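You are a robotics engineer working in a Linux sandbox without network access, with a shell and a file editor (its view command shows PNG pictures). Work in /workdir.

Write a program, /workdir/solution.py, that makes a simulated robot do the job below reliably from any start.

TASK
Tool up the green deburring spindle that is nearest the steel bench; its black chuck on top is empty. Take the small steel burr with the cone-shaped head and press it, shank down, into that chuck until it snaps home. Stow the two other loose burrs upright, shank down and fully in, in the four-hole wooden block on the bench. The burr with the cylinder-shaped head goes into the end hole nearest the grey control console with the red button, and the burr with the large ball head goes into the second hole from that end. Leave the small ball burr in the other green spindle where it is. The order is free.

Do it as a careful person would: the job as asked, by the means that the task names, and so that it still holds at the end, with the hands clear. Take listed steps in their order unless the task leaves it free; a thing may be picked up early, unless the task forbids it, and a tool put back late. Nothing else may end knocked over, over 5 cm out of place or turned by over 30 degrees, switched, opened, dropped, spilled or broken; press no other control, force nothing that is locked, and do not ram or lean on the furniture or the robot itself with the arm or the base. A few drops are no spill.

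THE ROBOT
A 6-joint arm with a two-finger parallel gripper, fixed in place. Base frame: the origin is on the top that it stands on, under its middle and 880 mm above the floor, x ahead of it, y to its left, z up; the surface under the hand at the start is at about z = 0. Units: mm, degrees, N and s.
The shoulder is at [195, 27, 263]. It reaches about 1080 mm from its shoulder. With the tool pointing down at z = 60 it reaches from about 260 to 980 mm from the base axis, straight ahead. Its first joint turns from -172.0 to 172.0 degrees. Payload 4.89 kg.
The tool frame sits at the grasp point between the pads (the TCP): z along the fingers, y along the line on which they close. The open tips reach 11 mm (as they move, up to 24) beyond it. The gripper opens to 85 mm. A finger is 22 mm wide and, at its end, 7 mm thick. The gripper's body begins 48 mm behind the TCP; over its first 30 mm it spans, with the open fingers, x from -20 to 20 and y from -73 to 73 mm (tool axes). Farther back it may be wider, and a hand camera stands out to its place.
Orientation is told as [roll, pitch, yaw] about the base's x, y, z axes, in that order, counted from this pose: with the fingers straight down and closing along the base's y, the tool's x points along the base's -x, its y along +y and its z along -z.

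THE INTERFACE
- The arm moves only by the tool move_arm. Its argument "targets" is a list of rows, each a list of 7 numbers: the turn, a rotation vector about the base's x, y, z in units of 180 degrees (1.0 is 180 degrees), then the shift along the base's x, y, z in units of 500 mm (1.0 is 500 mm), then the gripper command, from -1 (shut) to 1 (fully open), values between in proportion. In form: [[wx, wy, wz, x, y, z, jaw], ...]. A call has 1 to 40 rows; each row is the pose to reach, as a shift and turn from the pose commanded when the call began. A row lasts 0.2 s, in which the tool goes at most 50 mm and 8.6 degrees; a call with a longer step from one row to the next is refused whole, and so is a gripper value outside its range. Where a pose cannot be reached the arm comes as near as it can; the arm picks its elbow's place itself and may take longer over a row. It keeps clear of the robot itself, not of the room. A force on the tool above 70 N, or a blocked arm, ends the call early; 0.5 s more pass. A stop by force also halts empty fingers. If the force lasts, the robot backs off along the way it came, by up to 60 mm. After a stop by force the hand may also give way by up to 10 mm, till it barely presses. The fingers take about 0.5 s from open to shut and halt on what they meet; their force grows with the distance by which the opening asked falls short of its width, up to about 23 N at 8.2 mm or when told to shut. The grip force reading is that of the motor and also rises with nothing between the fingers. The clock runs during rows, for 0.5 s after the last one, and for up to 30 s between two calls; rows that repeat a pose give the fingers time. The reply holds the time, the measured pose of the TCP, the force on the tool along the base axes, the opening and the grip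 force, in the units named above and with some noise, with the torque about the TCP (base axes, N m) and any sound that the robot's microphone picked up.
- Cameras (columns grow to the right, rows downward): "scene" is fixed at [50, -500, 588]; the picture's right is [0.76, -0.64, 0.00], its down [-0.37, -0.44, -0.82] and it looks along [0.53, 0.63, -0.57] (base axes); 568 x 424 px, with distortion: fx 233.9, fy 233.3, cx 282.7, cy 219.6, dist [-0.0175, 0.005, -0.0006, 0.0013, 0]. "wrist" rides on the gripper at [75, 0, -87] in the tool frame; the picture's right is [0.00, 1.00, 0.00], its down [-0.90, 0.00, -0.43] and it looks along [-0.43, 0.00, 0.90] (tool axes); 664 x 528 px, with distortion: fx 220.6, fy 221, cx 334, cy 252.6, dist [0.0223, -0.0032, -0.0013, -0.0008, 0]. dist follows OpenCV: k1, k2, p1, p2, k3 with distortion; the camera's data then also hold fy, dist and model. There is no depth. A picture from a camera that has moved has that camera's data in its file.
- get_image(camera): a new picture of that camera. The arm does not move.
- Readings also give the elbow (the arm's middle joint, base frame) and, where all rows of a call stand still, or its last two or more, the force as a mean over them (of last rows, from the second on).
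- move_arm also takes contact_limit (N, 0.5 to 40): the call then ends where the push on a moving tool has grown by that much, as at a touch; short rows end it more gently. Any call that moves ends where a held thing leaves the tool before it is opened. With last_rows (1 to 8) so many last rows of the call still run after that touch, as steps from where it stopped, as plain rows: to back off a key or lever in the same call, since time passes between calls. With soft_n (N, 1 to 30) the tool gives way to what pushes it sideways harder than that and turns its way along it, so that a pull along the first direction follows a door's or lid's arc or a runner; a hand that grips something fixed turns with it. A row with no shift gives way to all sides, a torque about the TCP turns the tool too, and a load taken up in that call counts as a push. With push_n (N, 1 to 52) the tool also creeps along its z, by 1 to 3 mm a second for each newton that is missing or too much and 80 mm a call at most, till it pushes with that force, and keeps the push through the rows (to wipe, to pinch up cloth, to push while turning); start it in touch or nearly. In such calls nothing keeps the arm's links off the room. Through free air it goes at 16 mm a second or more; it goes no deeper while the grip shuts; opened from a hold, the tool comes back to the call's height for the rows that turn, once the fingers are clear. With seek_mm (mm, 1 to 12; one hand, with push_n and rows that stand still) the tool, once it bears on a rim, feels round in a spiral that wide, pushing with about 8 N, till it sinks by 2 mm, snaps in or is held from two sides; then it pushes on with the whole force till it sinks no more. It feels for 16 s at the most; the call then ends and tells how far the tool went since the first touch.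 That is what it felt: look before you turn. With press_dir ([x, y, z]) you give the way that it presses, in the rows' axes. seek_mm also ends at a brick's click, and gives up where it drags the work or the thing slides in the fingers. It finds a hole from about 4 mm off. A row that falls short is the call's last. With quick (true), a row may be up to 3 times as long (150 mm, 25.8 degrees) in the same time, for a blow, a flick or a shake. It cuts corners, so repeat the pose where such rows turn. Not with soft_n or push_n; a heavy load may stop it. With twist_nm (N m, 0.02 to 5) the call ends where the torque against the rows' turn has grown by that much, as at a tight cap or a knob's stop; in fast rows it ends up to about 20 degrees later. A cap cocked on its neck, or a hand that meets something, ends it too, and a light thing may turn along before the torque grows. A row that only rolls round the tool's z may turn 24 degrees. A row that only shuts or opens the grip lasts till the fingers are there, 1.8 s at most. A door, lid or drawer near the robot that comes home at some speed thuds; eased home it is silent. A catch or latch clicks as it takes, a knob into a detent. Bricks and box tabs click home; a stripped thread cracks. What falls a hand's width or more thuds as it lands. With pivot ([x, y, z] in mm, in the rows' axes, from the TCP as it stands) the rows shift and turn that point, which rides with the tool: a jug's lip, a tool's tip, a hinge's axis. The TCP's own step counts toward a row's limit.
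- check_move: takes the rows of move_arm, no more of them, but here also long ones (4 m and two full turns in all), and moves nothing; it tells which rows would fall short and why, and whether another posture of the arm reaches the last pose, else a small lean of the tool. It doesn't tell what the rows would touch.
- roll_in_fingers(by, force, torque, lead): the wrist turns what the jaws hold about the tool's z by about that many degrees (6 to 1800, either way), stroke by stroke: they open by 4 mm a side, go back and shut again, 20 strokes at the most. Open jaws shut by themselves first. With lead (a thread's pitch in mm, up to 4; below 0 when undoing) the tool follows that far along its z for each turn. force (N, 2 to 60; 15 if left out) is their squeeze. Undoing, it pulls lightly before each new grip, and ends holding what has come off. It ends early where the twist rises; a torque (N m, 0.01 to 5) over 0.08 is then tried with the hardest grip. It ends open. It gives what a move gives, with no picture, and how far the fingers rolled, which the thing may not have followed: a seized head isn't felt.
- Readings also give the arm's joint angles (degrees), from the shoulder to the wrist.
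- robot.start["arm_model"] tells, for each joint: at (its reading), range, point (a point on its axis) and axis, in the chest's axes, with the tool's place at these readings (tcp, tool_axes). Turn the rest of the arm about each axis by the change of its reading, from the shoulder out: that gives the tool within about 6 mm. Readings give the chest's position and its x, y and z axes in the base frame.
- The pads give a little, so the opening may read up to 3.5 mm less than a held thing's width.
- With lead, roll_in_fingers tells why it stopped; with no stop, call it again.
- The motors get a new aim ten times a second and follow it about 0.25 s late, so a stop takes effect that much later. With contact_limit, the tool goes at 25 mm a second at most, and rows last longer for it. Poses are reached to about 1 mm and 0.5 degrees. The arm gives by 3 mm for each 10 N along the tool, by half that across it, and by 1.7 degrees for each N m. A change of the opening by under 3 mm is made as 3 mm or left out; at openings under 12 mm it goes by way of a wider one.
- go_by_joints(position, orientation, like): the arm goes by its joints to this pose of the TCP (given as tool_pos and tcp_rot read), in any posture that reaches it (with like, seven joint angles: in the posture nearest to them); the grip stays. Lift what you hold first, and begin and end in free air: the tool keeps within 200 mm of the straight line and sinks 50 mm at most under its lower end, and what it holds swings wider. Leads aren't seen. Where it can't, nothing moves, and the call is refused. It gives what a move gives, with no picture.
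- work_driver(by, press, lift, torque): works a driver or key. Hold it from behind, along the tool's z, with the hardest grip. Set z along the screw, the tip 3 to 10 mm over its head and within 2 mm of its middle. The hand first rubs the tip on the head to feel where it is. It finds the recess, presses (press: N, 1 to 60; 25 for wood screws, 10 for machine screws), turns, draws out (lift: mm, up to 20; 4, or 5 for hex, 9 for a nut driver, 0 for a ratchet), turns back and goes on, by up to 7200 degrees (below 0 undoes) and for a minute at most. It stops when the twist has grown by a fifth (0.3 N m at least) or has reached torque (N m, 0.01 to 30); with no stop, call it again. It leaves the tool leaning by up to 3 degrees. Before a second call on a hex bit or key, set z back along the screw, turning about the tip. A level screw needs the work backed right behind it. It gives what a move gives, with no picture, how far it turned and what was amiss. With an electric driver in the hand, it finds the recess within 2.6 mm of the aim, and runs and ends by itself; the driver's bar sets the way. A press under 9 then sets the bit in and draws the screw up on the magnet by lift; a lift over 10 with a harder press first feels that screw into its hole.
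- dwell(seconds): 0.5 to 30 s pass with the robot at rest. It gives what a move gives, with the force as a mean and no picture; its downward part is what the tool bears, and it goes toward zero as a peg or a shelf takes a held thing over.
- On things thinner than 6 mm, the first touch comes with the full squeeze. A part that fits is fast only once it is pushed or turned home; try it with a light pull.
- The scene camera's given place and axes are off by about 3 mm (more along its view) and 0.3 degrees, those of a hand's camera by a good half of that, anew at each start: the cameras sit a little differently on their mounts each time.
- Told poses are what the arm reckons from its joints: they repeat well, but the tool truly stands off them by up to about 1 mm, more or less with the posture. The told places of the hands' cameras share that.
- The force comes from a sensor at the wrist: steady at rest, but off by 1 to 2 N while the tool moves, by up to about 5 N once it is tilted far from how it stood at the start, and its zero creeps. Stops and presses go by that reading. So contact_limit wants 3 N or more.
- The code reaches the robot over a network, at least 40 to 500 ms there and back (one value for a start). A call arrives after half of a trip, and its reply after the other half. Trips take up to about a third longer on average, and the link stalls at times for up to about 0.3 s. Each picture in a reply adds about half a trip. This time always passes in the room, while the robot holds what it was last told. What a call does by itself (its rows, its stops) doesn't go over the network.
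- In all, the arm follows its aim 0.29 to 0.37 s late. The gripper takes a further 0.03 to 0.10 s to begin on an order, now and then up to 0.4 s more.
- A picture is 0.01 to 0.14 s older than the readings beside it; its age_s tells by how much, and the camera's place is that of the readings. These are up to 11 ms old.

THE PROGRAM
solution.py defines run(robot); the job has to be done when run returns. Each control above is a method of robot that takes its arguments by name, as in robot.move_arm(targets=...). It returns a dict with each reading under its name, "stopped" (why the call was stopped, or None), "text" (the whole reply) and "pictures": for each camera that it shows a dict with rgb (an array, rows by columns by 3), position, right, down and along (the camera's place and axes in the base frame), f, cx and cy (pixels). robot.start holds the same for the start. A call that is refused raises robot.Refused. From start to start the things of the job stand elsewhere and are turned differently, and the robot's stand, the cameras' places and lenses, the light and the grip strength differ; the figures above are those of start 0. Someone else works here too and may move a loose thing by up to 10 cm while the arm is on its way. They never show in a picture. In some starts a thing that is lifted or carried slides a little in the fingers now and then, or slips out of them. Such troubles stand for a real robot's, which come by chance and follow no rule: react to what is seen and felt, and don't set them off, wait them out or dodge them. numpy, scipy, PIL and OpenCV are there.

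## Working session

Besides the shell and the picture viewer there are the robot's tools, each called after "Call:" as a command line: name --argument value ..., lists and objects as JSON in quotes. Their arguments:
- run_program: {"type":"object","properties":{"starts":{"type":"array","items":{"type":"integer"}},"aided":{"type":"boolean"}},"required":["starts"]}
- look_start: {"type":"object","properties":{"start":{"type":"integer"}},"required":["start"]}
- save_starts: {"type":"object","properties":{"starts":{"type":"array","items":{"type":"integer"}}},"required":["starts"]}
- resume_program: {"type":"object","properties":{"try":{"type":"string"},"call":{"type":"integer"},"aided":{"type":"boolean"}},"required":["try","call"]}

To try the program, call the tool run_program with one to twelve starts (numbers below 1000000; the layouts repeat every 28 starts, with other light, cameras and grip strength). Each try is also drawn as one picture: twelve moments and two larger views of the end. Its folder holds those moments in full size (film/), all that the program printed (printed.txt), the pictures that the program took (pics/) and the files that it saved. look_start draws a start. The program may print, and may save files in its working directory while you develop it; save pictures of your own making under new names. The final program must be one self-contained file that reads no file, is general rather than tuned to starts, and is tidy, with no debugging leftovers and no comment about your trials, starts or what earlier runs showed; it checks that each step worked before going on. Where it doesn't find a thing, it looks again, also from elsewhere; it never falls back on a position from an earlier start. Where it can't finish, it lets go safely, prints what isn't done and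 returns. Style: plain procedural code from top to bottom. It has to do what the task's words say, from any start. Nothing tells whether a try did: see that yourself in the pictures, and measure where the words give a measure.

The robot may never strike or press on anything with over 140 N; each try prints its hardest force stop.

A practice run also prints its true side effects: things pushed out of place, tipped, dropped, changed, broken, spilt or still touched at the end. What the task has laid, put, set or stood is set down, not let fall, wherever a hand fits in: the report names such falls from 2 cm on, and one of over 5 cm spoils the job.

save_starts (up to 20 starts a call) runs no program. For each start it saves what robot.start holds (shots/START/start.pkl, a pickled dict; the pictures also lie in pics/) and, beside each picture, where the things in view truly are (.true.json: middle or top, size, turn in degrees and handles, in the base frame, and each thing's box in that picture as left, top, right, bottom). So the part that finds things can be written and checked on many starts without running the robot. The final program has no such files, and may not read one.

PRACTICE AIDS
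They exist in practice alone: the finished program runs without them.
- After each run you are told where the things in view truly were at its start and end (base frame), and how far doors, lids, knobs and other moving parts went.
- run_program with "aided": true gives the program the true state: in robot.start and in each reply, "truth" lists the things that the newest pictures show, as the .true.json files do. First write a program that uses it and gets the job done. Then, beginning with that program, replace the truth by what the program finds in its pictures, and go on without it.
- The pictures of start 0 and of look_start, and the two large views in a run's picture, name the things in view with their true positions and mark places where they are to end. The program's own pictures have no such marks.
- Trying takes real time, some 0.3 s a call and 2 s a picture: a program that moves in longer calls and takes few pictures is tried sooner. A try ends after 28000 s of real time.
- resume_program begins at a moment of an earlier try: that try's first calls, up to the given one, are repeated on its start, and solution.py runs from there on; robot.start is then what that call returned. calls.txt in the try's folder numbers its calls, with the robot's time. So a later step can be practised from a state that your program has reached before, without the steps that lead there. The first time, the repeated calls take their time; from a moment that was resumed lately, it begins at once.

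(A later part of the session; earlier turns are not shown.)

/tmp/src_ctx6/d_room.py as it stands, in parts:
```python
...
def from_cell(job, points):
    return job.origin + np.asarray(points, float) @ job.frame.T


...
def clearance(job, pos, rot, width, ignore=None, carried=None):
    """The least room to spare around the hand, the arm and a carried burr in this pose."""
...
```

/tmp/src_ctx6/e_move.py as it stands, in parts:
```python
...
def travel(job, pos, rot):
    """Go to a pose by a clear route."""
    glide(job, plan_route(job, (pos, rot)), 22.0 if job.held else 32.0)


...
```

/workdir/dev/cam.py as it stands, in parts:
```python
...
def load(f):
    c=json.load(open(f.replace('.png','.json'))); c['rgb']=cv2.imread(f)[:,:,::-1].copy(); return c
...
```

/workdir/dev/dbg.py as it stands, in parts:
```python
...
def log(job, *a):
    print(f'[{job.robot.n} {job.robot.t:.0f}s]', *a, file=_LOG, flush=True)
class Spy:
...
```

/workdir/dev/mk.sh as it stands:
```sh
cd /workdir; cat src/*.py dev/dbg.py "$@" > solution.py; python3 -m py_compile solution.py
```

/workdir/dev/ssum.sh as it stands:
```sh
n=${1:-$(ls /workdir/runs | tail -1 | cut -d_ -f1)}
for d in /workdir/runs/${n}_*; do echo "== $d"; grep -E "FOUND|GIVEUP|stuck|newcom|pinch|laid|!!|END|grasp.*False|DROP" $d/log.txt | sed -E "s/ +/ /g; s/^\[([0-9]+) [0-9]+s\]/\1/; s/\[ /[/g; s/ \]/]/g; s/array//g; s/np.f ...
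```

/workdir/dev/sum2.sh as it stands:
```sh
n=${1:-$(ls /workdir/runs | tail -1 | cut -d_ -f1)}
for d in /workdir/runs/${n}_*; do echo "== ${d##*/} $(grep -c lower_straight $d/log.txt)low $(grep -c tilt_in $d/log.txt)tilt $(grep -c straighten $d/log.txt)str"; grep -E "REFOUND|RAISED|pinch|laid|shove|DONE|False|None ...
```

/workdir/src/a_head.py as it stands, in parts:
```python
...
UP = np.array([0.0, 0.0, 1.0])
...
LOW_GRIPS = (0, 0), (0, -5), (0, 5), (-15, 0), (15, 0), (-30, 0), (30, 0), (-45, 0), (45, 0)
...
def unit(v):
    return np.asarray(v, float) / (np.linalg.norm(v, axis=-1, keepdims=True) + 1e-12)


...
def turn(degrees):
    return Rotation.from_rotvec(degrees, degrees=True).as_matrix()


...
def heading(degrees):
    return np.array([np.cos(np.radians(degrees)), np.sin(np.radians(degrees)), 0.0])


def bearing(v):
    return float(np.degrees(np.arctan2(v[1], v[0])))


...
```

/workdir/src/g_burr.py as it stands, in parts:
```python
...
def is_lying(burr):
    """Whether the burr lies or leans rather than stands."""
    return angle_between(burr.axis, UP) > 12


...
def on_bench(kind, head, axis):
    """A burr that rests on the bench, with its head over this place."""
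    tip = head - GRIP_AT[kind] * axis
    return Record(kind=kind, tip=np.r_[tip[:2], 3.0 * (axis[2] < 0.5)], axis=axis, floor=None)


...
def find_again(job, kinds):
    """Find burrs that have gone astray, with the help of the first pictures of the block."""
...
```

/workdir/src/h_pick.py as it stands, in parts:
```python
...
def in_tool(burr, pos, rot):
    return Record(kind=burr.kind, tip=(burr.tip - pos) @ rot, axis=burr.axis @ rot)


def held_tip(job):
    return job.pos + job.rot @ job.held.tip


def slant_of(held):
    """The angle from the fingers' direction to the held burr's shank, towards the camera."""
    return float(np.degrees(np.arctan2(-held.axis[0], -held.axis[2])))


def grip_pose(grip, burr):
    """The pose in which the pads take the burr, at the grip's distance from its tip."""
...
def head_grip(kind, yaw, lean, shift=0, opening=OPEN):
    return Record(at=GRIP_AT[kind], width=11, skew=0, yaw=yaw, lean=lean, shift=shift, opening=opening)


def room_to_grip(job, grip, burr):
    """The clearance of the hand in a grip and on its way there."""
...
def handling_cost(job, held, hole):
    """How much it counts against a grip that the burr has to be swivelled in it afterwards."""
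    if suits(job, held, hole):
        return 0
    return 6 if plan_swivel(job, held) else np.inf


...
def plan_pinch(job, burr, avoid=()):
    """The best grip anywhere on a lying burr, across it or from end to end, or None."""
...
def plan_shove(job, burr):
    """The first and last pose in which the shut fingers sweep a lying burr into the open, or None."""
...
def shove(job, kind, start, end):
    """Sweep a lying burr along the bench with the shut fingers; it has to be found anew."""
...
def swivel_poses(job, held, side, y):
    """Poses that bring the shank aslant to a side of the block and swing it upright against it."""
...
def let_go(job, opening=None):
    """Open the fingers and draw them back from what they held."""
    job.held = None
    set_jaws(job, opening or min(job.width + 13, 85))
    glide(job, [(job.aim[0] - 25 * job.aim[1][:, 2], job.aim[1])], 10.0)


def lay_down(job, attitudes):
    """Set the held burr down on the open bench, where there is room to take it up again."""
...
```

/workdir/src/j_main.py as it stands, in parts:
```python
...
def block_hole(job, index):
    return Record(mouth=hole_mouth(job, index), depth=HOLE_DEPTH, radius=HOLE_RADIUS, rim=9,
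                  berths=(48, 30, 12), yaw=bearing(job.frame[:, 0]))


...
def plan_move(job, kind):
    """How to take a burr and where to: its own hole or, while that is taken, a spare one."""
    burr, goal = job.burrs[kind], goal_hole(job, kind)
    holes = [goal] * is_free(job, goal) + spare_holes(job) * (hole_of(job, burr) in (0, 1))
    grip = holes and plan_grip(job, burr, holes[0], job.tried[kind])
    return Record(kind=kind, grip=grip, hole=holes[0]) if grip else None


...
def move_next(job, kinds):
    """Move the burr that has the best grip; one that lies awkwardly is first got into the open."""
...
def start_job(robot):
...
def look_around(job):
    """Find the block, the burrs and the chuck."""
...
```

```bash
cd /workdir && sh dev/mk.sh dev/stress.py && echo ok
```

```text
ok
```

Call:
run_program --starts '[50,48,53]' --aided true

```text
start 50: the program ran to its end; ended at 1446 s after 568 calls; force stops 0; side effects: burr cone tipped; picture: runs/053_start50/film.png
truly, at the start (base frame, mm): near spindle chuck middle [95.0, 378.0, 273.0], turned to 0.0 degrees (shut 0.0, open 360.0); cylinder burr middle [350.0, 139.0, 4.0], turned 0.0 degrees; fourth burr hole top [419.0, 220.0, 8.0], turned 0.0 degrees; large ball burr middle [421.0, -61.0, 23.0], turned -17.0 degrees; third burr hole top [383.0, 220.0, 8.0], turned 0.0 degrees; near spindle switch middle [515.0, 169.0, 110.0], turned to 0.0 degrees (shut 0.0, open 80.0); near spindle nose middle [95.0, 378.0, 204.0], turned to 0.0 degrees (shut -4.0, open 4.0); far spindle switch middle [590.0, 169.0, 110.0], turned to 0.0 degrees (shut 0.0, open 80.0)
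truly, at the end (base frame, mm): near spindle chuck middle [95.0, 378.0, 273.0], turned to 0.0 degrees (shut 0.0, open 360.0); cylinder burr middle [272.0, 198.0, 4.0], turned 11.0 degrees; fourth burr hole top [419.0, 220.0, 8.0], turned 0.0 degrees; large ball burr middle [408.0, 261.0, 23.0], turned -69.0 degrees; third burr hole top [383.0, 220.0, 8.0], turned 0.0 degrees; cone burr middle [391.0, 155.0, 5.0], turned 85.0 degrees; near spindle switch middle [515.0, 169.0, 110.0], turned to 0.0 degrees (shut 0.0, open 80.0); far spindle switch middle [590.0, 169.0, 110.0], turned to 0.0 degrees (shut 0.0, open 80.0); near brush switch middle [665.0, 169.0, 110.0], turned to 0.0 degrees (shut 0.0, open 80.0); near spindle nose middle [95.0, 378.0, 204.0], turned to 0.0 degrees (shut -4.0, open 4.0); far brush switch middle [740.0, 169.0, 110.0], turned to 0.0 degrees (shut 0.0, open 80.0); green parts tray middle [675.0, -10.0, 20.0], turned -1.0 degrees; far spindle air hose middle [154.0, 523.0, -93.0]; float air hose middle [151.0, 525.0, -102.0]
truly, parts that move: near spindle chuck turns from 0 (shut) to 360 (open) degrees: 0 at the start, 0 to 0 on the way, 0 at the end; near spindle switch turns from 0 (shut) to 80 (open) degrees: 0 at the start, 0 to 0 on the way, 0 at the end; near spindle nose turns from -4 (shut) to 4 (open) degrees: 0 at the start, 0 to 0 on the way, 0 at the end; far spindle switch turns from 0 (shut) to 80 (open) degrees: 0 at the start, 0 to 0 on the way, 0 at the end; near brush switch turns from 0 (shut) to 80 (open) degrees: 0 at the start, 0 to 0 on the way, 0 at the end; console emergency stop button slides from 0 (shut) to 6 (open) mm: 0 at the start, 0 to 0 on the way, 0 at the end; far brush switch turns from 0 (shut) to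 80 (open) degrees: 0 at the start, 0 to 0 on the way, 0 at the end; far spindle nose turns from -4 (shut) to 4 (open) degrees: 0 at the start, 0 to 0 on the way, 0 at the end

start 48: the program ran to its end; ended at 2091 s after 671 calls; force stops 0; side effects: burr cone tipped; picture: runs/053_start48/film.png
truly, at the start (base frame, mm): near spindle chuck middle [428.0, -45.0, 273.0], turned to 0.0 degrees (shut 0.0, open 360.0); cylinder burr middle [189.0, -300.0, 4.0], turned -90.0 degrees; fourth burr hole top [270.0, -369.0, 8.0], turned -90.0 degrees; large ball burr middle [103.0, -343.0, 23.0], turned -49.0 degrees; third burr hole top [270.0, -333.0, 8.0], turned -90.0 degrees; near spindle nose middle [428.0, -45.0, 204.0], turned to 0.0 degrees (shut -4.0, open 4.0); small ball burr middle [780.0, -35.0, 284.0], turned -90.0 degrees; far spindle chuck middle [780.0, -35.0, 267.0], turned to 0.0 degrees (shut 0.0, open 360.0)
truly, at the end (base frame, mm): near spindle chuck middle [428.0, -45.0, 273.0], turned to 0.0 degrees (shut 0.0, open 360.0); cylinder burr middle [301.0, -284.0, 8.0], turned 152.0 degrees; fourth burr hole top [270.0, -369.0, 8.0], turned -90.0 degrees; large ball burr middle [313.0, -280.0, 5.0], turned -109.0 degrees; third burr hole top [270.0, -333.0, 8.0], turned -90.0 degrees; cone burr middle [254.0, -306.0, 32.0], turned 67.0 degrees; near spindle switch middle [219.0, -465.0, 110.0], turned to 0.0 degrees (shut 0.0, open 80.0); near spindle nose middle [428.0, -45.0, 204.0], turned to 0.0 degrees (shut -4.0, open 4.0); green parts tray middle [40.0, -625.0, 20.0], turned -91.0 degrees; float air hose middle [575.0, -101.0, -102.0]
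truly, parts that move: near spindle chuck turns from 0 (shut) to 360 (open) degrees: 0 at the start, 0 to 0 on the way, 0 at the end; near spindle nose turns from -4 (shut) to 4 (open) degrees: 0 at the start, 0 to 0 on the way, 0 at the end; far spindle chuck turns from 0 (shut) to 360 (open) degrees: 0 at the start, 0 to 0 on the way, 0 at the end; near spindle switch turns from 0 (shut) to 80 (open) degrees: 0 at the start, 0 to 0 on the way, 0 at the end; far spindle switch turns from 0 (shut) to 80 (open) degrees: 0 at the start, 0 to 0 on the way, 0 at the end; near brush switch turns from 0 (shut) to 80 (open) degrees: 0 at the start, 0 to 0 on the way, 0 at the end; far brush switch turns from 0 (shut) to 80 (open) degrees: 0 at the start, 0 to 0 on the way, 0 at the end; console emergency stop button slides from 0 (shut) to 6 (open) mm: 0 at the start, 0 to 0 on the way, 0 at the end

start 53: the program ran to its end; ended at 1210 s after 382 calls; force stops 1, the hardest at 70 N; side effects: none; picture: runs/053_start53/film.png
truly, at the start (base frame, mm): near spindle chuck middle [95.0, 378.0, 273.0], turned to 0.0 degrees (shut 0.0, open 360.0); cylinder burr middle [350.0, 139.0, 4.0], turned 0.0 degrees; fourth burr hole top [419.0, 220.0, 8.0], turned 0.0 degrees; large ball burr middle [330.0, -54.0, 23.0], turned 120.0 degrees; third burr hole top [383.0, 220.0, 8.0], turned 0.0 degrees; small ball burr middle [85.0, 730.0, 284.0], turned 0.0 degrees; far spindle chuck middle [85.0, 730.0, 267.0], turned to 0.0 degrees (shut 0.0, open 360.0); far spindle nose middle [85.0, 730.0, 201.0], turned to 0.0 degrees (shut -4.0, open 4.0); near spindle nose middle [95.0, 378.0, 204.0], turned to 0.0 degrees (shut -4.0, open 4.0)
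truly, at the end (base frame, mm): near spindle chuck middle [95.0, 378.0, 273.0], turned to 0.0 degrees (shut 0.0, open 360.0); cylinder burr middle [334.0, 295.0, 4.0], turned -25.0 degrees; fourth burr hole top [419.0, 220.0, 8.0], turned 0.0 degrees; large ball burr middle [356.0, 268.0, 5.0], turned -67.0 degrees; third burr hole top [383.0, 220.0, 8.0], turned 0.0 degrees; cone burr middle [299.0, 194.0, 24.0], turned 30.0 degrees; near spindle switch middle [515.0, 169.0, 110.0], turned to 0.0 degrees (shut 0.0, open 80.0); far spindle switch middle [590.0, 169.0, 110.0], turned to 0.0 degrees (shut 0.0, open 80.0); near brush switch middle [665.0, 169.0, 110.0], turned to 0.0 degrees (shut 0.0, open 80.0); near spindle nose middle [95.0, 378.0, 204.0], turned to 0.0 degrees (shut -4.0, open 4.0); far brush switch middle [740.0, 169.0, 110.0], turned to 0.0 degrees (shut 0.0, open 80.0); green parts tray middle [675.0, -10.0, 20.0], turned -1.0 degrees; far spindle air hose middle [154.0, 523.0, -93.0]; float air hose middle [151.0, 525.0, -102.0]
truly, parts that move: near spindle chuck turns from 0 (shut) to 360 (open) degrees: 0 at the start, 0 to 0 on the way, 0 at the end; far spindle chuck turns from 0 (shut) to 360 (open) degrees: 0 at the start, 0 to 0 on the way, 0 at the end; far spindle nose turns from -4 (shut) to 4 (open) degrees: 0 at the start, 0 to 0 on the way, 0 at the end; near spindle nose turns from -4 (shut) to 4 (open) degrees: 0 at the start, 0 to 0 on the way, 0 at the end; near spindle switch turns from 0 (shut) to 80 (open) degrees: 0 at the start, 0 to 0 on the way, 0 at the end; far spindle switch turns from 0 (shut) to 80 (open) degrees: 0 at the start, 0 to 0 on the way, 0 at the end; near brush switch turns from 0 (shut) to 80 (open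) degrees: 0 at the start, 0 to 0 on the way, 0 at the end; far brush switch turns from 0 (shut) to 80 (open) degrees: 0 at the start, 0 to 0 on the way, 0 at the end
```

```bash
cd /workdir && sh dev/ssum.sh | grep -v -E "FOUND .* err [0-3], " ; grep -h shove runs/053*/log.txt
```

```text
== /workdir/runs/053_start48
59 REFOUND ball 0.81, [60 54 5], 3 true [44 53 5], 86
59 FOUND ball 0.81, 'err', 1, 'az', 3 true [44 53 5], 86 calls 12
88 REFOUND cylinder 0.72, [57 54 7], 48 true [48 43 9], 100
88 FOUND cylinder 0.72, 'err', 2, 'az', 48 true [48 43 9], 100 calls 12
113 REFOUND cone 0.9, [-65 64 5], 89 true [-65 54 5], 86
113 FOUND cone 0.9, 'err', 1, 'az', 89 true [-65 54 5], 86 calls 12
113 pinch [59. 33. 6] -1 3, 0, 0, 0, 12, 5.0
128 grasp ball False 12.0
128 stuck the ball burr was not where it had been seen
140 REFOUND ball 0.69, [59 33 6], 0 true [43 36 5], 86
140 FOUND ball 0.69, 'err', 17, 'az', 0 true [43 36 5], 86 calls 12
140 pinch [59. 33. 6] 0 14, 0, 0, 0, 12, 5.0
155 grasp ball False 12.0
155 stuck the ball burr was not where it had been seen
167 REFOUND ball 0.71, [59 33 6], 0 true [43 36 5], 86
167 FOUND ball 0.71, 'err', 17, 'az', 0 true [43 36 5], 86 calls 12
167 pinch [59. 33. 6] 0 39.0, -40, 15, 0, 39, 2.4
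170 grasp ball False 45.1
170 stuck the ball burr was not where it had been seen
182 REFOUND ball 0.73, [59 33 6], -1 true [43 36 5], 86
182 FOUND ball 0.73, 'err', 16, 'az', -1 true [43 36 5], 86 calls 12
182 pinch [59. 33. 6] -1 3, 0, 0, 0, 12, 1.0
197 grasp ball False 12.0
197 stuck the ball burr was not where it had been seen
197 GIVEUP ball [43 36 5], 86
208 grasp cylinder False 24.1
208 stuck the cylinder burr was not where it had been seen
226 REFOUND cylinder 0.67, [58 54 6], 48 true [48 43 9], 100
226 FOUND cylinder 0.67, 'err', 1, 'az', 48 true [48 43 9], 100 calls 18
273 REFOUND cylinder 0.6, [58 33 8], -70 true [31 31 8], 77
273 FOUND cylinder 0.6, 'err', 29, 'az', -70 true [31 31 8], 77 calls 31
338 REFOUND cone 0.92, [43 116 5], 67 true [40 108 5], 86
338 FOUND cone 0.92, 'err', 0, 'az', 67 true [40 108 5], 86 calls 48
341 grasp cylinder False 45.1
341 stuck the cylinder burr was not where it had been seen
378 REFOUND cylinder 0.57, [60 33 10], -105 true [31 31 8], 77
378 FOUND cylinder 0.57, 'err', 36, 'az', -105 true [31 31 8], 77 calls 37
378 pinch [60. 33. 10] -105 3, 0, 0, 0, 12, 5.0
386 grasp cylinder False 12.3
386 stuck the cylinder burr was not where it had been seen
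438 REFOUND cylinder None true [31 31 8], 77
438 FOUND cylinder None true [31 31 8], 77 calls 52
438 GIVEUP cylinder [31 31 8], 77
500 REFOUND cone 0.88, [78 24 5], 5 true [69 24 5], 86
500 FOUND cone 0.88, 'err', 1, 'az', 5 true [69 24 5], 86 calls 44
529 REFOUND cone 0.91, [-49 38 6], -142 true [-42 43 5], 86
529 FOUND cone 0.91, 'err', 0, 'az', -142 true [-42 43 5], 86 calls 12
558 REFOUND cone 0.9, [-48 -34 5], 69 true [-52 -42 5], 86
558 FOUND cone 0.9, 'err', 1, 'az', 69 true [-52 -42 5], 86 calls 12
587 REFOUND cone 0.93, [52 -27 5], 145 true [60 -32 5], 86
587 FOUND cone 0.93, 'err', 0, 'az', 145 true [60 -32 5], 86 calls 13
615 REFOUND cone 0.84, [-8 60 34], 106 true [-5 51 33], 86
615 FOUND cone 0.84, 'err', 0, 'az', 106 true [-5 51 33], 86 calls 12
643 REFOUND cone 0.78, [-44 -36 5], 129 true [-38 -43 5], 86
643 FOUND cone 0.78, 'err', 1, 'az', 129 true [-38 -43 5], 86 calls 12
671 REFOUND cone 0.87, [-8 4 34], -31 true [-16 9 32], 80
671 FOUND cone 0.87, 'err', 0, 'az', -31 true [-16 9 32], 80 calls 12
671 END 12
== /workdir/runs/053_start50
49 REFOUND ball 0.78, [1 -12 66], 8 true [0 -11 51], 0
49 FOUND ball 0.78, 'err', 2, 'az', 8 true [0 -11 51], 0 calls 12
77 REFOUND cylinder 0.88, [-67 40 3], -156 true [-53 47 4], 87
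77 FOUND cylinder 0.88, 'err', 1, 'az', -156 true [-53 47 4], 87 calls 12
102 REFOUND cone 0.91, [37 78 33], 123 true [37 79 25], 0
102 FOUND cone 0.91, 'err', 1, 'az', 123 true [37 79 25], 0 calls 12
127 REFOUND ball 0.75, [-4 41 66], -9 true [-4 42 51], 0
127 FOUND ball 0.75, 'err', 2, 'az', -9 true [-4 42 51], 0 calls 12
155 REFOUND cylinder 0.87, [-67 -14 3], -165 true [-52 -9 4], 87
155 FOUND cylinder 0.87, 'err', 2, 'az', -165 true [-52 -9 4], 87 calls 12
181 REFOUND cone 0.93, [39 6 34], 89 true [39 7 25], 0
181 FOUND cone 0.93, 'err', 1, 'az', 89 true [39 7 25], 0 calls 12
206 REFOUND ball 0.83, [-33 -55 39], 30 true [-33 -54 23], 0
206 FOUND ball 0.83, 'err', 1, 'az', 30 true [-33 -54 23], 0 calls 12
234 REFOUND cylinder 0.88, [26 115 3], 150 true [39 108 4], 87
234 FOUND cylinder 0.88, 'err', 2, 'az', 150 true [39 108 4], 87 calls 12
259 REFOUND cone 0.93, [-44 14 5], -81 true [-45 25 5], 86
259 FOUND cone 0.93, 'err', 2, 'az', -81 true [-45 25 5], 86 calls 12
287 REFOUND ball 0.82, [4 31 66], 77 true [3 32 51], 0
287 FOUND ball 0.82, 'err', 2, 'az', 77 true [3 32 51], 0 calls 13
315 REFOUND cylinder 0.89, [-7 97 3], 14 true [-22 94 4], 87
315 FOUND cylinder 0.89, 'err', 2, 'az', 14 true [-22 94 4], 87 calls 12
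315 pinch [-44. 14. 5] -81 3, 0, 0, -7.5, 12, 3.0
333 laid [-63. -35. 4]
345 REFOUND cone 0.91, [-63 -35 5], -82 true [-65 -25 5], 86
345 FOUND cone 0.91, 'err', 2, 'az', -82 true [-65 -25 5], 86 calls 12
345 pinch [-63. -35. 5] -82 3, 0, 0, 0, 12, 5.0
363 laid [-64. -35. 4]
375 REFOUND cone 0.82, [-63 -35 5], -82 true [-65 -25 5], 86
375 FOUND cone 0.82, 'err', 2, 'az', -82 true [-65 -25 5], 86 calls 12
375 pinch [-63. -35. 5] -82 3, 0, 0, 0, 12, 5.0
393 laid [-64. -35. 4]
405 REFOUND cone 0.9, [-63 -36 4], -82 true [-64 -25 5], 86
405 FOUND cone 0.9, 'err', 2, 'az', -82 true [-64 -25 5], 86 calls 12
405 pinch [-63. -36. 4] -82 3, 0, 0, 0, 12, 5.0
423 laid [-64. -35. 4]
435 REFOUND cone 0.91, [-63 -35 5], -82 true [-65 -25 5], 86
435 FOUND cone 0.91, 'err', 2, 'az', -82 true [-65 -25 5], 86 calls 12
435 pinch [-63. -35. 5] -82 3, 0, 0, 0, 12, 5.0
453 laid [-64. -35. 4]
465 REFOUND cone 0.87, [-64 -36 5], -82 true [-65 -25 5], 86
465 FOUND cone 0.87, 'err', 2, 'az', -82 true [-65 -25 5], 86 calls 12
465 pinch [-64. -36. 5] -82 3, 0, 0, 0, 12, 5.0
483 laid [-64. -35. 4]
495 REFOUND cone 0.92, [-63 -35 5], -83 true [-65 -25 5], 86
495 FOUND cone 0.92, 'err', 2, 'az', -83 true [-65 -25 5], 86 calls 12
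495 pinch [-63. -35. 5] -83 3, 0, 0, 0, 12, 5.0
513 laid [-64. -35. 4]
525 REFOUND cone 0.88, [-63 -35 5], -83 true [-65 -25 5], 86
525 FOUND cone 0.88, 'err', 2, 'az', -83 true [-65 -25 5], 86 calls 12
525 pinch [-63. -35. 5] -83 3, 0, 0, 0, 12, 5.0
543 laid [-64. -35. 5]
543 GIVEUP cone [-65 -25 5], 86
568 REFOUND ball 0.88, [42 -43 39], 12 true [41 -42 23], 0
568 FOUND ball 0.88, 'err', 2, 'az', 12 true [41 -42 23], 0 calls 12
568 END 12
== /workdir/runs/053_start53
[65] !! None ['heard: thud'] [0.8, -0.6, 2.1] [358.4, 190.2, 133.3] 24.5
77 REFOUND ball 0.74, [-28 8 39], -72 true [-29 7 23], 0
77 FOUND ball 0.74, 'err', 1, 'az', -72 true [-29 7 23], 0 calls 12
105 REFOUND cylinder 0.71, [43 25 6], 98 true [45 9 4], 87
105 FOUND cylinder 0.71, 'err', 1, 'az', 98 true [45 9 4], 87 calls 12
130 REFOUND cone 0.92, [2 3 63], -65 true [2 2 53], 0
130 FOUND cone 0.92, 'err', 1, 'az', -65 true [2 2 53], 0 calls 12
157 REFOUND ball 0.83, [-60 44 6], 180 true [-43 43 5], 86
157 FOUND ball 0.83, 'err', 1, 'az', 180 true [-43 43 5], 86 calls 12
186 REFOUND cylinder 0.72, [-51 -0 5], -114 true [-45 12 4], 87
186 FOUND cylinder 0.72, 'err', 3, 'az', -114 true [-45 12 4], 87 calls 12
211 REFOUND cone 0.83, [27 50 35], -144 true [28 49 25], 0
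211 FOUND cone 0.83, 'err', 1, 'az', -144 true [28 49 25], 0 calls 12
241 REFOUND ball 0.81, [68 -8 4], 2 true [51 -9 5], 86
241 FOUND ball 0.81, 'err', 2, 'az', 2 true [51 -9 5], 86 calls 13
269 REFOUND cylinder 0.77, [-60 11 5], -8 true [-75 12 4], 87
269 FOUND cylinder 0.77, 'err', 1, 'az', -8 true [-75 12 4], 87 calls 12
296 REFOUND cone 0.83, [-27 28 34], 176 true [-27 27 25], 0
296 FOUND cone 0.83, 'err', 2, 'az', 176 true [-27 27 25], 0 calls 13
324 REFOUND ball 0.77, [51 -8 5], -64 true [44 6 5], 86
324 FOUND ball 0.77, 'err', 1, 'az', -64 true [44 6 5], 86 calls 12
352 REFOUND cylinder 0.74, [61 37 6], 157 true [75 30 4], 87
352 FOUND cylinder 0.74, 'err', 1, 'az', 157 true [75 30 4], 87 calls 12
[365] !! stopped in row 1: the force on the tool passed its limit at 70 N the readings are from after the stop; the commanded pose
382 REFOUND cone 0.84, [-21 66 33], -4 true [-26 65 24], 28
382 FOUND cone 0.84, 'err', 2, 'az', -4 true [-26 65 24], 28 calls 13
382 END 12
```

```bash
cd /workdir && sed -n '/^\[352/,$p' runs/053_start53/log.txt | cut -c1-330 | head -14; echo; sed -n '/^\[315/,/^\[364/p' runs/053_start50/log.txt | cut -c1-200; cat dev/off.py
```

```text
[352 1099s]   sight ['con [-26.  29.  34.] 0.79 0.24 1.4', 'bal [56. -5.  5.] 0.77 0.18 1.1', 'cyl [61. 37.  6.] 0.74 0.05 1.2', 'cyl [105.  63.   4.] 0.42 0.08 0.0']
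[352 1099s] REFOUND cylinder (0.74, array([61., 37.,  6.]), 157) true (array([75., 30.,  4.]), 87)
[352 1099s] FOUND cylinder (0.74, 'err', 1, 'az', 157) true (array([75., 30.,  4.]), 87) calls 12
[352 1099s] move cone (array([ 89.9,  24. ,   0. ,  24. , -11. ]), array([-0., 54., 28.]))
[365] !! stopped in row 1: the force on the tool passed its limit at 70 N (the readings are from after the stop); the commanded pose is now the measured one [] [3.1, -1.2, 4.4] [336.1, 187.5, 49.0] 11.2
[365 1136s]  grasp cone True 11.2
[382 1209s]   sight ['con [-21.  66.  33.] 0.84 0.84 1.5', 'bal [56. -5.  5.] 0.79 0.11 1.1', 'cyl [61. 37.  6.] 0.74 0.05 1.2']
[382 1209s] REFOUND cone (0.84, array([-21.,  66.,  33.]), -4) true (array([-26.,  65.,  24.]), 28)
[382 1209s] FOUND cone (0.84, 'err', 2, 'az', -4) true (array([-26.,  65.,  24.]), 28) calls 13
[382 1209s] END 12

[315 802s]   sight ['con [-44.  14.   5.] 0.93 0.22 1.2', 'cyl [-7. 97.  3.] 0.89 0.89 1.3', 'cyl [103. 357.   5.] 0.43 0.05 0.0', 'cyl [104.  44.   4.] 0.40 0.08 0.0']
[315 802s] REFOUND cylinder (0.89, array([-7., 97.,  3.]), 14) true (array([-22.,  94.,   4.]), 87)
[315 802s] FOUND cylinder (0.89, 'err', 2, 'az', 14) true (array([-22.,  94.,   4.]), 87) calls 12
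[315 802s] move cone None
[315 802s]  pinch [-44.  14.   5.] -81 (3, 0, 0, -7.5, 12, 3.0)
[328 831s]  grasp cone True 5.9
[333 844s]  laid [-63. -35.   4.]
[345 881s]   sight ['con [-63. -35.   5.] 0.91 0.25 1.3', 'cyl [-7. 96.  5.] 0.84 0.11 1.3', 'cyl [103. 358.   5.] 0.45 0.09 0.0', 'cyl [104.  45.   5.] 0.44 0.15 0.0']
[345 881s] REFOUND cone (0.91, array([-63., -35.,   5.]), -82) true (array([-65., -25.,   5.]), 86)
[345 881s] FOUND cone (0.91, 'err', 2, 'az', -82) true (array([-65., -25.,   5.]), 86) calls 12
[345 881s] move cone None
[345 881s]  pinch [-63. -35.   5.] -82 (3, 0, 0, 0, 12, 5.0)
[358 910s]  grasp cone True 5.9
[363 922s]  laid [-64. -35.   4.]
[375 959s]   sight ['cyl [-7. 96.  4.] 0.84 0.10 1.3', 'con [-63. -35.   5.] 0.82 0.24 1.3', 'cyl [102. 354.   6.] 0.44 0.09 0.0', 'cyl [104.  44.   4.] 0.41 0.04 0.0']
[375 959s] REFOUND cone (0.82, array([-63., -35.,   5.]), -82) true (array([-65., -25.,   5.]), 86)
[375 959s] FOUND cone (0.82, 'err', 2, 'az', -82) true (array([-65., -25.,   5.]), 86) calls 12
[375 959s] move cone None
[375 959s]  pinch [-63. -35.   5.] -82 (3, 0, 0, 0, 12, 5.0)
[388 988s]  grasp cone True 5.9
[393 1000s]  laid [-64. -35.   4.]
[405 1037s]   sight ['con [-63. -36.   4.] 0.90 0.23 1.3', 'cyl [-7. 96.  4.] 0.85 0.13 1.3', 'cyl [105.  65.   4.] 0.43 0.08 0.0', 'cyl [103. 355.   5.] 0.42 0.08 0.0']
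[405 1037s] REFOUND cone (0.9, array([-63., -36.,   4.]), -82) true (array([-64., -25.,   5.]), 86)
[405 1037s] FOUND cone (0.9, 'err', 2, 'az', -82) true (array([-64., -25.,   5.]), 86) calls 12
[405 1037s] move cone None
[405 1037s]  pinch [-63. -36.   4.] -82 (3, 0, 0, 0, 12, 5.0)
[418 1066s]  grasp cone True 5.9
[423 1078s]  laid [-64. -35.   4.]
[435 1114s]   sight ['con [-63. -35.   5.] 0.91 0.91 1.3', 'cyl [-7. 96.  4.] 0.86 0.11 1.3', 'con [-59. -34.  11.] 0.53 0.53 0.0', 'cyl [103. 353.   5.] 0.46 0.10 0.0', 'cyl [104.  81.   5.] 0.41 0.0
[435 1114s] REFOUND cone (0.91, array([-63., -35.,   5.]), -82) true (array([-65., -25.,   5.]), 86)
[435 1114s] FOUND cone (0.91, 'err', 2, 'az', -82) true (array([-65., -25.,   5.]), 86) calls 12
[435 1114s] move cone None
[435 1114s]  pinch [-63. -35.   5.] -82 (3, 0, 0, 0, 12, 5.0)
[448 1143s]  grasp cone True 5.9
[453 1155s]  laid [-64. -35.   4.]
[465 1192s]   sight ['con [-64. -36.   5.] 0.87 0.87 1.3', 'cyl [-7. 96.  4.] 0.86 0.11 1.3', 'cyl [104.  50.   5.] 0.41 0.09 0.0']
[465 1192s] REFOUND cone (0.87, array([-64., -36.,   5.]), -82) true (array([-65., -25.,   5.]), 86)
[465 1192s] FOUND cone (0.87, 'err', 2, 'az', -82) true (array([-65., -25.,   5.]), 86) calls 12
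[465 1192s] move cone None
[465 1192s]  pinch [-64. -36.   5.] -82 (3, 0, 0, 0, 12, 5.0)
[478 1220s]  grasp cone True 5.9
[483 1233s]  laid [-64. -35.   4.]
[495 1270s]   sight ['con [-63. -35.   5.] 0.92 0.23 1.3', 'cyl [-7. 96.  4.] 0.86 0.10 1.3', 'cyl [104.  45.   5.] 0.43 0.10 0.0', 'cyl [103. 356.   5.] 0.40 0.06 0.0']
[495 1270s] REFOUND cone (0.92, array([-63., -35.,   5.]), -83) true (array([-65., -25.,   5.]), 86)
[495 1270s] FOUND cone (0.92, 'err', 2, 'az', -83) true (array([-65., -25.,   5.]), 86) calls 12
[495 1270s] move cone None
[495 1270s]  pinch [-63. -35.   5.] -83 (3, 0, 0, 0, 12, 5.0)
[508 1298s]  grasp cone True 5.9
[513 1310s]  laid [-64. -35.   4.]
[525 1348s]   sight ['con [-63. -35.   5.] 0.88 0.23 1.3', 'cyl [-7. 96.  5.] 0.85 0.10 1.3', 'cyl [103. 357.   5.] 0.49 0.11 0.0', 'cyl [104.  44.   5.] 0.43 0.11 0.0']
[525 1348s] REFOUND cone (0.88, array([-63., -35.,   5.]), -83) true (array([-65., -25.,   5.]), 86)
[525 1348s] FOUND cone (0.88, 'err', 2, 'az', -83) true (array([-65., -25.,   5.]), 86) calls 12
[525 1348s] move cone None
[525 1348s]  pinch [-63. -35.   5.] -83 (3, 0, 0, 0, 12, 5.0)
[538 1376s]  grasp cone True 5.9
[543 1388s]  laid [-64. -35.   5.]
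[543 1388s] GIVEUP cone (array([-65., -25.,   5.]), 86)
[543 1388s] move ball (array([ 7.3, 15. ,  0. , 24. , 10. ]), array([  0., -18.,  28.]))
[553 1403s]  grasp ball True 11.2
[568 1445s]   sight ['con [-64. -35.   5.] 0.92 0.23 1.3', 'bal [ 42. -43.  39.] 0.88 0.18 1.4', 'cyl [-7. 96.  4.] 0.87 0.12 1.3', 'cyl [104.  44.   5.] 0.41 0.09 0.0']
[568 1445s] REFOUND ball (0.88, array([ 42., -43.,  39.]), 12) true (array([ 41., -42.,  23.]), 0)
[568 1445s] FOUND ball (0.88, 'err', 2, 'az', 12) true (array([ 41., -42.,  23.]), 0) calls 12
[568 1445s] END 12
import json,glob,os,sys
import numpy as np, cv2
G={}
for f in sorted(glob.glob('/workdir/src/*.py')):
    exec(compile(open(f).read(),f,'exec'),globals())
MOUNT=np.array([[0,1,0],[-.9025,0,-.4306],[-.4306,0,.9025]])
def lv(f,width=85.,offset=None):
    c=json.load(open(f.replace('.png','.json'))); c['rgb']=cv2.imread(f)[:,:,::-1].copy()
    if 'scene' in f: return make_view(c)
    A=np.array([c['right'],c['down'],c['along']]); R=A.T@MOUNT; p=np.array(c['position'])-R@CAMERA_IN_TOOL
    v=make_view(c,p,R,width)
    if offset is not None: mount_camera(v,np.array(offset))
    return v
def draw(v,b,k=5,half=(45,60),floor=None,mask=True):
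    u0,v0=(project(v,b.tip+25*b.axis)-half).round().astype(int)
    M=np.array([[k,0,-u0*k+(k-1)/2],[0,k,-v0*k+(k-1)/2]],float)
    im=cv2.warpAffine((255*(v.rgb[:,:,::-1]/255.)**.7).astype(np.uint8),M,(2*half[0]*k,2*half[1]*k),flags=cv2.INTER_CUBIC)
    if mask:
        m=cv2.warpAffine(v.free,M,(2*half[0]*k,2*half[1]*k),flags=cv2.INTER_NEAREST)
        im[cv2.morphologyEx(m,cv2.MORPH_GRADIENT,np.ones((2,2),np.uint8))>0]=(255,128,0)
    P,N=burr_outline(v,b.kind,b.tip,b.axis,floor)
    for p in project(v,P): cv2.circle(im,tuple((M@[*p,1]).round().astype(int).tolist()),1,(0,255,0),-1)
    cv2.putText(im,f'{b.kind} {b.support:.2f}',(2,14),0,.5,(0,0,255))
    return im
def sheet(ims,cols,out='/tmp/a.png'):
    ims=list(ims)
    while len(ims)%cols: ims.append(ims[0]*0)
    cv2.imwrite(out,np.vstack([np.hstack(ims[i:i+cols]) for i in range(0,len(ims),cols)]))
np.set_printoptions(precision=2,suppress=True,linewidth=200)
import pickle
def load_run(d):
    V=pickle.load(open(d+'/views.pkl','rb')); fs=sorted(glob.glob(d+'/pics/*wrist.png'),key=lambda f:int(os.path.basename(f).split('_')[0]))[1:]
    job=Record(**pickle.load(open(d+'/job.pkl','rb'))) if os.path.exists(d+'/job.pkl') else None
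    out=[]
    for m,f in zip(V,fs):
        c=json.load(open(f.replace('.png','.json'))); c['rgb']=cv2.imread(f)[:,:,::-1].copy()
        v=make_view(c,m['pos'],m['rot'],m['width']); mount_camera(v,V[-1]['mount']); v.meta=m; v.file=f; out.append(v)
    return job,out
```

```bash
cd /workdir && cat > dev/t30.py <<'E'
exec(open('/workdir/dev/off.py').read())
job=Record(**pickle.load(open('runs/053_start50/job.pkl','rb')))
def lying(kind,x,y,az): return on_bench(kind, from_cell(job,[x,y,5]), unit(job.frame@heading(az)+0.065*UP))
job.burrs={'cone':lying('cone',-63,-35,-82),'cylinder':lying('cylinder',-7,97,14),'ball':Record(kind='ball',tip=from_cell(job,[4,31,28]),axis=UP,floor=None)}
b=job.burrs['cone']; hole=block_hole(job,3)
for (lean,shift),sw in product(LOW_GRIPS,(0,180)):
    g=head_grip('cone',bearing(b.axis)+sw,lean,shift)
    held=in_tool(b,*grip_pose(g,b))
    print(lean,shift,sw,round(room_to_grip(job,g,b),1),round(slant_of(held)),handling_cost(job,held,hole), [round(min(10, *(clearance(job, *pose, 11, held.kind) for pose in swivel_poses(job, held, side, y)[::3]))) for side in (1,-1) for y in (0,36,-36,62)])
E
python3 dev/t30.py
```

```text
0 0 0 10 86 inf [-5, -6, -2, -5, -7, -9, -2, -29]
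0 0 180 -10.8 -86 6 [0, 0, -2, -12, -6, -6, -2, -27]
0 -5 0 10 86 inf [-7, -7, -2, -7, -7, -10, -2, -31]
0 -5 180 -15.8 -86 6 [5, 5, -2, -15, -1, -1, -2, -25]
0 5 0 5.7 86 inf [-2, -2, -2, -2, -4, -5, -2, -28]
0 5 180 -6.2 -86 inf [-5, -5, -2, -9, -7, -9, -2, -28]
-15 0 0 -16.5 71 inf [-5, -7, -2, -5, -5, -7, -2, -6]
-15 0 180 -3.7 -101 inf [-5, -5, -2, -14, -9, -10, -2, -36]
15 0 0 10 101 inf [-7, -7, -2, -7, -9, -12, -2, -36]
15 0 180 -16.5 -71 6 [4, 3, -2, -10, -3, -4, -2, -3]
-30 0 0 -40.5 56 inf [-3, -7, -2, -3, -4, -7, -2, -4]
-30 0 180 -22.4 -116 inf [-13, -13, -29, -13, -13, -13, -2, -36]
30 0 0 -22.4 116 inf [-17, -17, -29, -17, -17, -17, -17, -37]
30 0 180 -40.5 -56 6 [9, 3, -2, -11, 5, -4, -2, 5]
-45 0 0 -53.1 41 inf [-3, -7, -2, -3, -1, -7, -2, -1]
-45 0 180 -67.1 -131 inf [-34, -13, -65, -15, -9, -13, -5, -37]
45 0 0 -67.1 131 inf [-47, -47, -65, -47, -47, -47, -47, -47]
45 0 180 -53.1 -41 6 [10, 4, -2, -12, 6, -4, -2, 6]
```

```bash
cd /workdir && cat > dev/shv.py <<'E'
class Got(Exception): pass
def set_into(job, hole): raise Got()
def run(robot):
    robot = Spy(robot); job = start_job(robot); look_around(job)
    kind = 'cylinder'
    for x, y, az in ((-28, -34, 90), (28, -40, 90), (-28, 10, -90), (0, -85, 0), (-45, -85, 0)):
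        try:
            for _ in range(4):
                try: move_next(job, [kind])
                except Got: break
                except Lost as e: log(job, 'stuck', e)
                if kind not in job.burrs: find_again(job, [kind])
            else: break
            # drop the lying burr at the wanted place
            best = None
            for sw in (0, 180):
                rot = turn([0, 0, bearing(job.frame[:, 0]) + az + sw - bearing(job.rot @ job.held.axis)]) @ job.rot
                for z in (12, 20, 38, 50):
                    pos = from_cell(job, [x, y, z]) - rot @ (job.held.tip + 24 * job.held.axis)
                    if clearance(job, pos, rot, 24, carried=job.held) > -3.5 and (best is None or z < best[0]): best = z, pos, rot
            if best is None: log(job, 'no drop pose', x, y); lay_down(job, [job.rot]); find_again(job, [kind]); continue
            travel(job, *best[1:]); job.last_seen = held_tip(job) * [1, 1, 0]; let_go(job, 24)
            find_again(job, [kind])
            b = job.burrs[kind]
            log(job, 'OPTIONS', bool(plan_move(job, kind)), bool(is_lying(b) and plan_pinch(job, b)))
            poses = is_lying(b) and plan_shove(job, b)
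            log(job, 'SHOVE?', bool(poses))
            if poses:
                shove(job, kind, *poses); find_again(job, [kind])
        except Stuck as e:
            log(job, 'stuck', e)
            if job.held: lay_down(job, [job.rot])
            if kind not in job.burrs: find_again(job, [kind])
E
sh dev/mk.sh dev/shv.py
```

```text
(no output)
```

Call:
run_program --starts '[47,52]' --aided true

```text
start 47: the program ran to its end; ended at 498 s after 174 calls; force stops 0; side effects: none; picture: runs/054_start47/film.png
truly, at the start (base frame, mm): near spindle chuck middle [428.0, -45.0, 273.0], turned to 0.0 degrees (shut 0.0, open 360.0); cylinder burr middle [189.0, -300.0, 4.0], turned -90.0 degrees; fourth burr hole top [270.0, -369.0, 8.0], turned -90.0 degrees; large ball burr middle [289.0, -222.0, 23.0], turned -167.0 degrees; third burr hole top [270.0, -333.0, 8.0], turned -90.0 degrees; near spindle nose middle [428.0, -45.0, 204.0], turned to 0.0 degrees (shut -4.0, open 4.0); far spindle chuck middle [780.0, -35.0, 267.0], turned to 0.0 degrees (shut 0.0, open 360.0); far spindle nose middle [780.0, -35.0, 201.0], turned to 0.0 degrees (shut -4.0, open 4.0)
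truly, at the end (base frame, mm): near spindle chuck middle [428.0, -45.0, 273.0], turned to 0.0 degrees (shut 0.0, open 360.0); cylinder burr middle [246.0, -298.0, 4.0], turned 2.0 degrees; fourth burr hole top [270.0, -369.0, 8.0], turned -90.0 degrees; large ball burr middle [289.0, -222.0, 23.0], turned -167.0 degrees; third burr hole top [270.0, -333.0, 8.0], turned -90.0 degrees; cone burr middle [270.0, -261.0, 33.0], turned -90.0 degrees; near spindle switch middle [219.0, -465.0, 110.0], turned to 0.0 degrees (shut 0.0, open 80.0); green parts tray middle [40.0, -625.0, 20.0], turned -91.0 degrees; near spindle nose middle [428.0, -45.0, 204.0], turned to 0.0 degrees (shut -4.0, open 4.0)
truly, parts that move: near spindle chuck turns from 0 (shut) to 360 (open) degrees: 0 at the start, 0 to 0 on the way, 0 at the end; near spindle nose turns from -4 (shut) to 4 (open) degrees: 0 at the start, 0 to 0 on the way, 0 at the end; far spindle chuck turns from 0 (shut) to 360 (open) degrees: 0 at the start, 0 to 0 on the way, 0 at the end; far spindle nose turns from -4 (shut) to 4 (open) degrees: 0 at the start, 0 to 0 on the way, 0 at the end; near spindle switch turns from 0 (shut) to 80 (open) degrees: 0 at the start, 0 to 0 on the way, 0 at the end; far spindle switch turns from 0 (shut) to 80 (open) degrees: 0 at the start, 0 to 0 on the way, 0 at the end; near brush switch turns from 0 (shut) to 80 (open) degrees: 0 at the start, 0 to 0 on the way, 0 at the end; far brush switch turns from 0 (shut) to 80 (open) degrees: 0 at the start, 0 to 0 on the way, 0 at the end

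start 52: the program ran to its end; ended at 244 s after 94 calls; force stops 0; side effects: none; picture: runs/054_start52/film.png
truly, at the start (base frame, mm): near spindle chuck middle [334.0, 201.0, 273.0], turned to 0.0 degrees (shut 0.0, open 360.0); cylinder burr middle [346.0, -149.0, 4.0], turned -45.0 degrees; fourth burr hole top [452.0, -141.0, 8.0], turned -45.0 degrees; large ball burr middle [278.0, -336.0, 23.0], turned -37.0 degrees; third burr hole top [426.0, -115.0, 8.0], turned -45.0 degrees; near spindle switch middle [484.0, -245.0, 110.0], turned to 0.0 degrees (shut 0.0, open 80.0); far spindle switch middle [537.0, -298.0, 110.0], turned to 0.0 degrees (shut 0.0, open 80.0); near brush switch middle [590.0, -351.0, 110.0], turned to 0.0 degrees (shut 0.0, open 80.0)
truly, at the end (base frame, mm): near spindle chuck middle [334.0, 201.0, 273.0], turned to 0.0 degrees (shut 0.0, open 360.0); cylinder burr middle [466.0, -116.0, 4.0], turned -134.0 degrees; fourth burr hole top [452.0, -141.0, 8.0], turned -45.0 degrees; large ball burr middle [278.0, -336.0, 23.0], turned -37.0 degrees; third burr hole top [426.0, -115.0, 8.0], turned -45.0 degrees; near spindle switch middle [484.0, -245.0, 110.0], turned to 0.0 degrees (shut 0.0, open 80.0); far spindle switch middle [537.0, -298.0, 110.0], turned to 0.0 degrees (shut 0.0, open 80.0); near spindle nose middle [334.0, 201.0, 204.0], turned to 0.0 degrees (shut -4.0, open 4.0); near brush switch middle [590.0, -351.0, 110.0], turned to 0.0 degrees (shut 0.0, open 80.0); far spindle air hose middle [479.0, 261.0, -93.0]; float air hose middle [478.0, 265.0, -102.0]; far brush switch middle [643.0, -404.0, 110.0], turned to 0.0 degrees (shut 0.0, open 80.0)
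truly, parts that move: near spindle chuck turns from 0 (shut) to 360 (open) degrees: 0 at the start, 0 to 0 on the way, 0 at the end; near spindle switch turns from 0 (shut) to 80 (open) degrees: 0 at the start, 0 to 0 on the way, 0 at the end; far spindle switch turns from 0 (shut) to 80 (open) degrees: 0 at the start, 0 to 0 on the way, 0 at the end; near brush switch turns from 0 (shut) to 80 (open) degrees: 0 at the start, 0 to 0 on the way, 0 at the end; near spindle nose turns from -4 (shut) to 4 (open) degrees: 0 at the start, 0 to 0 on the way, 0 at the end; console emergency stop button slides from 0 (shut) to 6 (open) mm: 0 at the start, 0 to 0 on the way, 0 at the end; far brush switch turns from 0 (shut) to 80 (open) degrees: 0 at the start, 0 to 0 on the way, 0 at the end; far spindle nose turns from -4 (shut) to 4 (open) degrees: 0 at the start, 0 to 0 on the way, 0 at the end
```

```bash
cd /workdir && for d in runs/054_*; do echo == $d; grep -v sight $d/log.txt | sed -E "s/ +/ /g; s/array//g; s/np.float64//g" | cut -c1-150; tail -5 $d/printed.txt; done
```

```text
== runs/054_start47
[26 66s] chuck [427.7 -44.73 281.6 ]
[26 66s] move cylinder (([179.8, 0. , 0. , 24. , 1.7]), ([ -0., -54., 28.]))
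[39 87s] grasp cylinder True 9.9 20.9 0.4
[40 90s] no drop pose -28 -34
[44 100s] laid [-83. 16. 4.]
[57 143s] REFOUND cylinder (0.89, ([-82., 15., 4.]), 180) true (([-67., 15., 4.]), 87)
[57 143s] move cylinder (([359.7, 0. , 0. , 24. , 4. ]), ([ -0., -54., 28.]))
[70 168s] grasp cylinder True 9.9 21.6 3.5
[86 219s] REFOUND cylinder (0.84, ([ 38., -27., 5.]), 87) true (([ 37., -42., 4.]), 87)
[86 219s] move cylinder None
[86 219s] pinch [ 38. -27. 5.] 87 None
[86 219s] OPTIONS False False
[86 219s] SHOVE? True
[93 261s] shove [ 40. -68. 27.] [40. 5. 49.]
[105 299s] REFOUND cylinder (0.86, ([38., 32., 5.]), 86) true (([37., 17., 4.]), 87)
[105 299s] move cylinder None
[105 299s] pinch [38. 32. 5.] 86 (24.0, 90, 0, -5, 56.0, 0.4)
[120 336s] grasp cylinder True 48.0 16.4 -0.1
[125 349s] laid [60. 33. 5.]
[138 392s] REFOUND cylinder (0.84, ([60., 32., 5.]), 86) true (([59., 17., 4.]), 87)
[138 392s] move cylinder (([85.9, 0. , 0. , 24. , 3.3]), ([ -0., -54., 28.]))
[151 421s] grasp cylinder True 9.9 20.8 0.4
[174 498s] REFOUND cylinder (0.64, ([-25., 2., 5.]), -92) true (([-24., 17., 4.]), 87)
[174 498s] move cylinder None
[174 498s] pinch [-25. 2. 5.] -92 None
[174 498s] OPTIONS False False
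[174 498s] SHOVE? False
[174 498s] move cylinder None
[174 498s] pinch [-25. 2. 5.] -92 None
[174 498s] stuck no grip with room for the cylinder burr
[174 498s] move cylinder None
[174 498s] pinch [-25. 2. 5.] -92 None
[174 498s] stuck no grip with room for the cylinder burr
== runs/054_start52
[28 77s] chuck [334.08 200.56 281.6 ]
[28 77s] move cylinder (([-135.2, 0. , 0. , 24. , 3.8]), ([ 0., -54., 28.]))
[41 100s] grasp cylinder True 10.1 21.2 1.0
[42 102s] no drop pose -28 -34
[46 111s] laid [-83. 15. 3.]
[59 153s] REFOUND cylinder (0.89, ([-82., 15., 5.]), 180) true (([-67., 15., 4.]), 87)
[59 153s] move cylinder (([44.7, 0. , 0. , 24. , 4. ]), ([ 0., -54., 28.]))
[72 177s] grasp cylinder True 10.1 19.9 -0.3
[94 244s] REFOUND cylinder (0.7, ([ 27., -31., 7.]), 91) true (([ 27., -47., 4.]), 87)
[94 244s] move cylinder None
[94 244s] pinch [ 27. -31. 7.] 91 None
[94 244s] OPTIONS False False
[94 244s] SHOVE? False
[94 244s] move cylinder None
[94 244s] pinch [ 27. -31. 7.] 91 None
[94 244s] stuck no grip with room for the cylinder burr
[94 244s] move cylinder None
[94 244s] pinch [ 27. -31. 7.] 91 None
[94 244s] stuck no grip with room for the cylinder burr
[94 244s] move cylinder None
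[94 244s] pinch [ 27. -31. 7.] 91 None
[94 244s] stuck no grip with room for the cylinder burr
```

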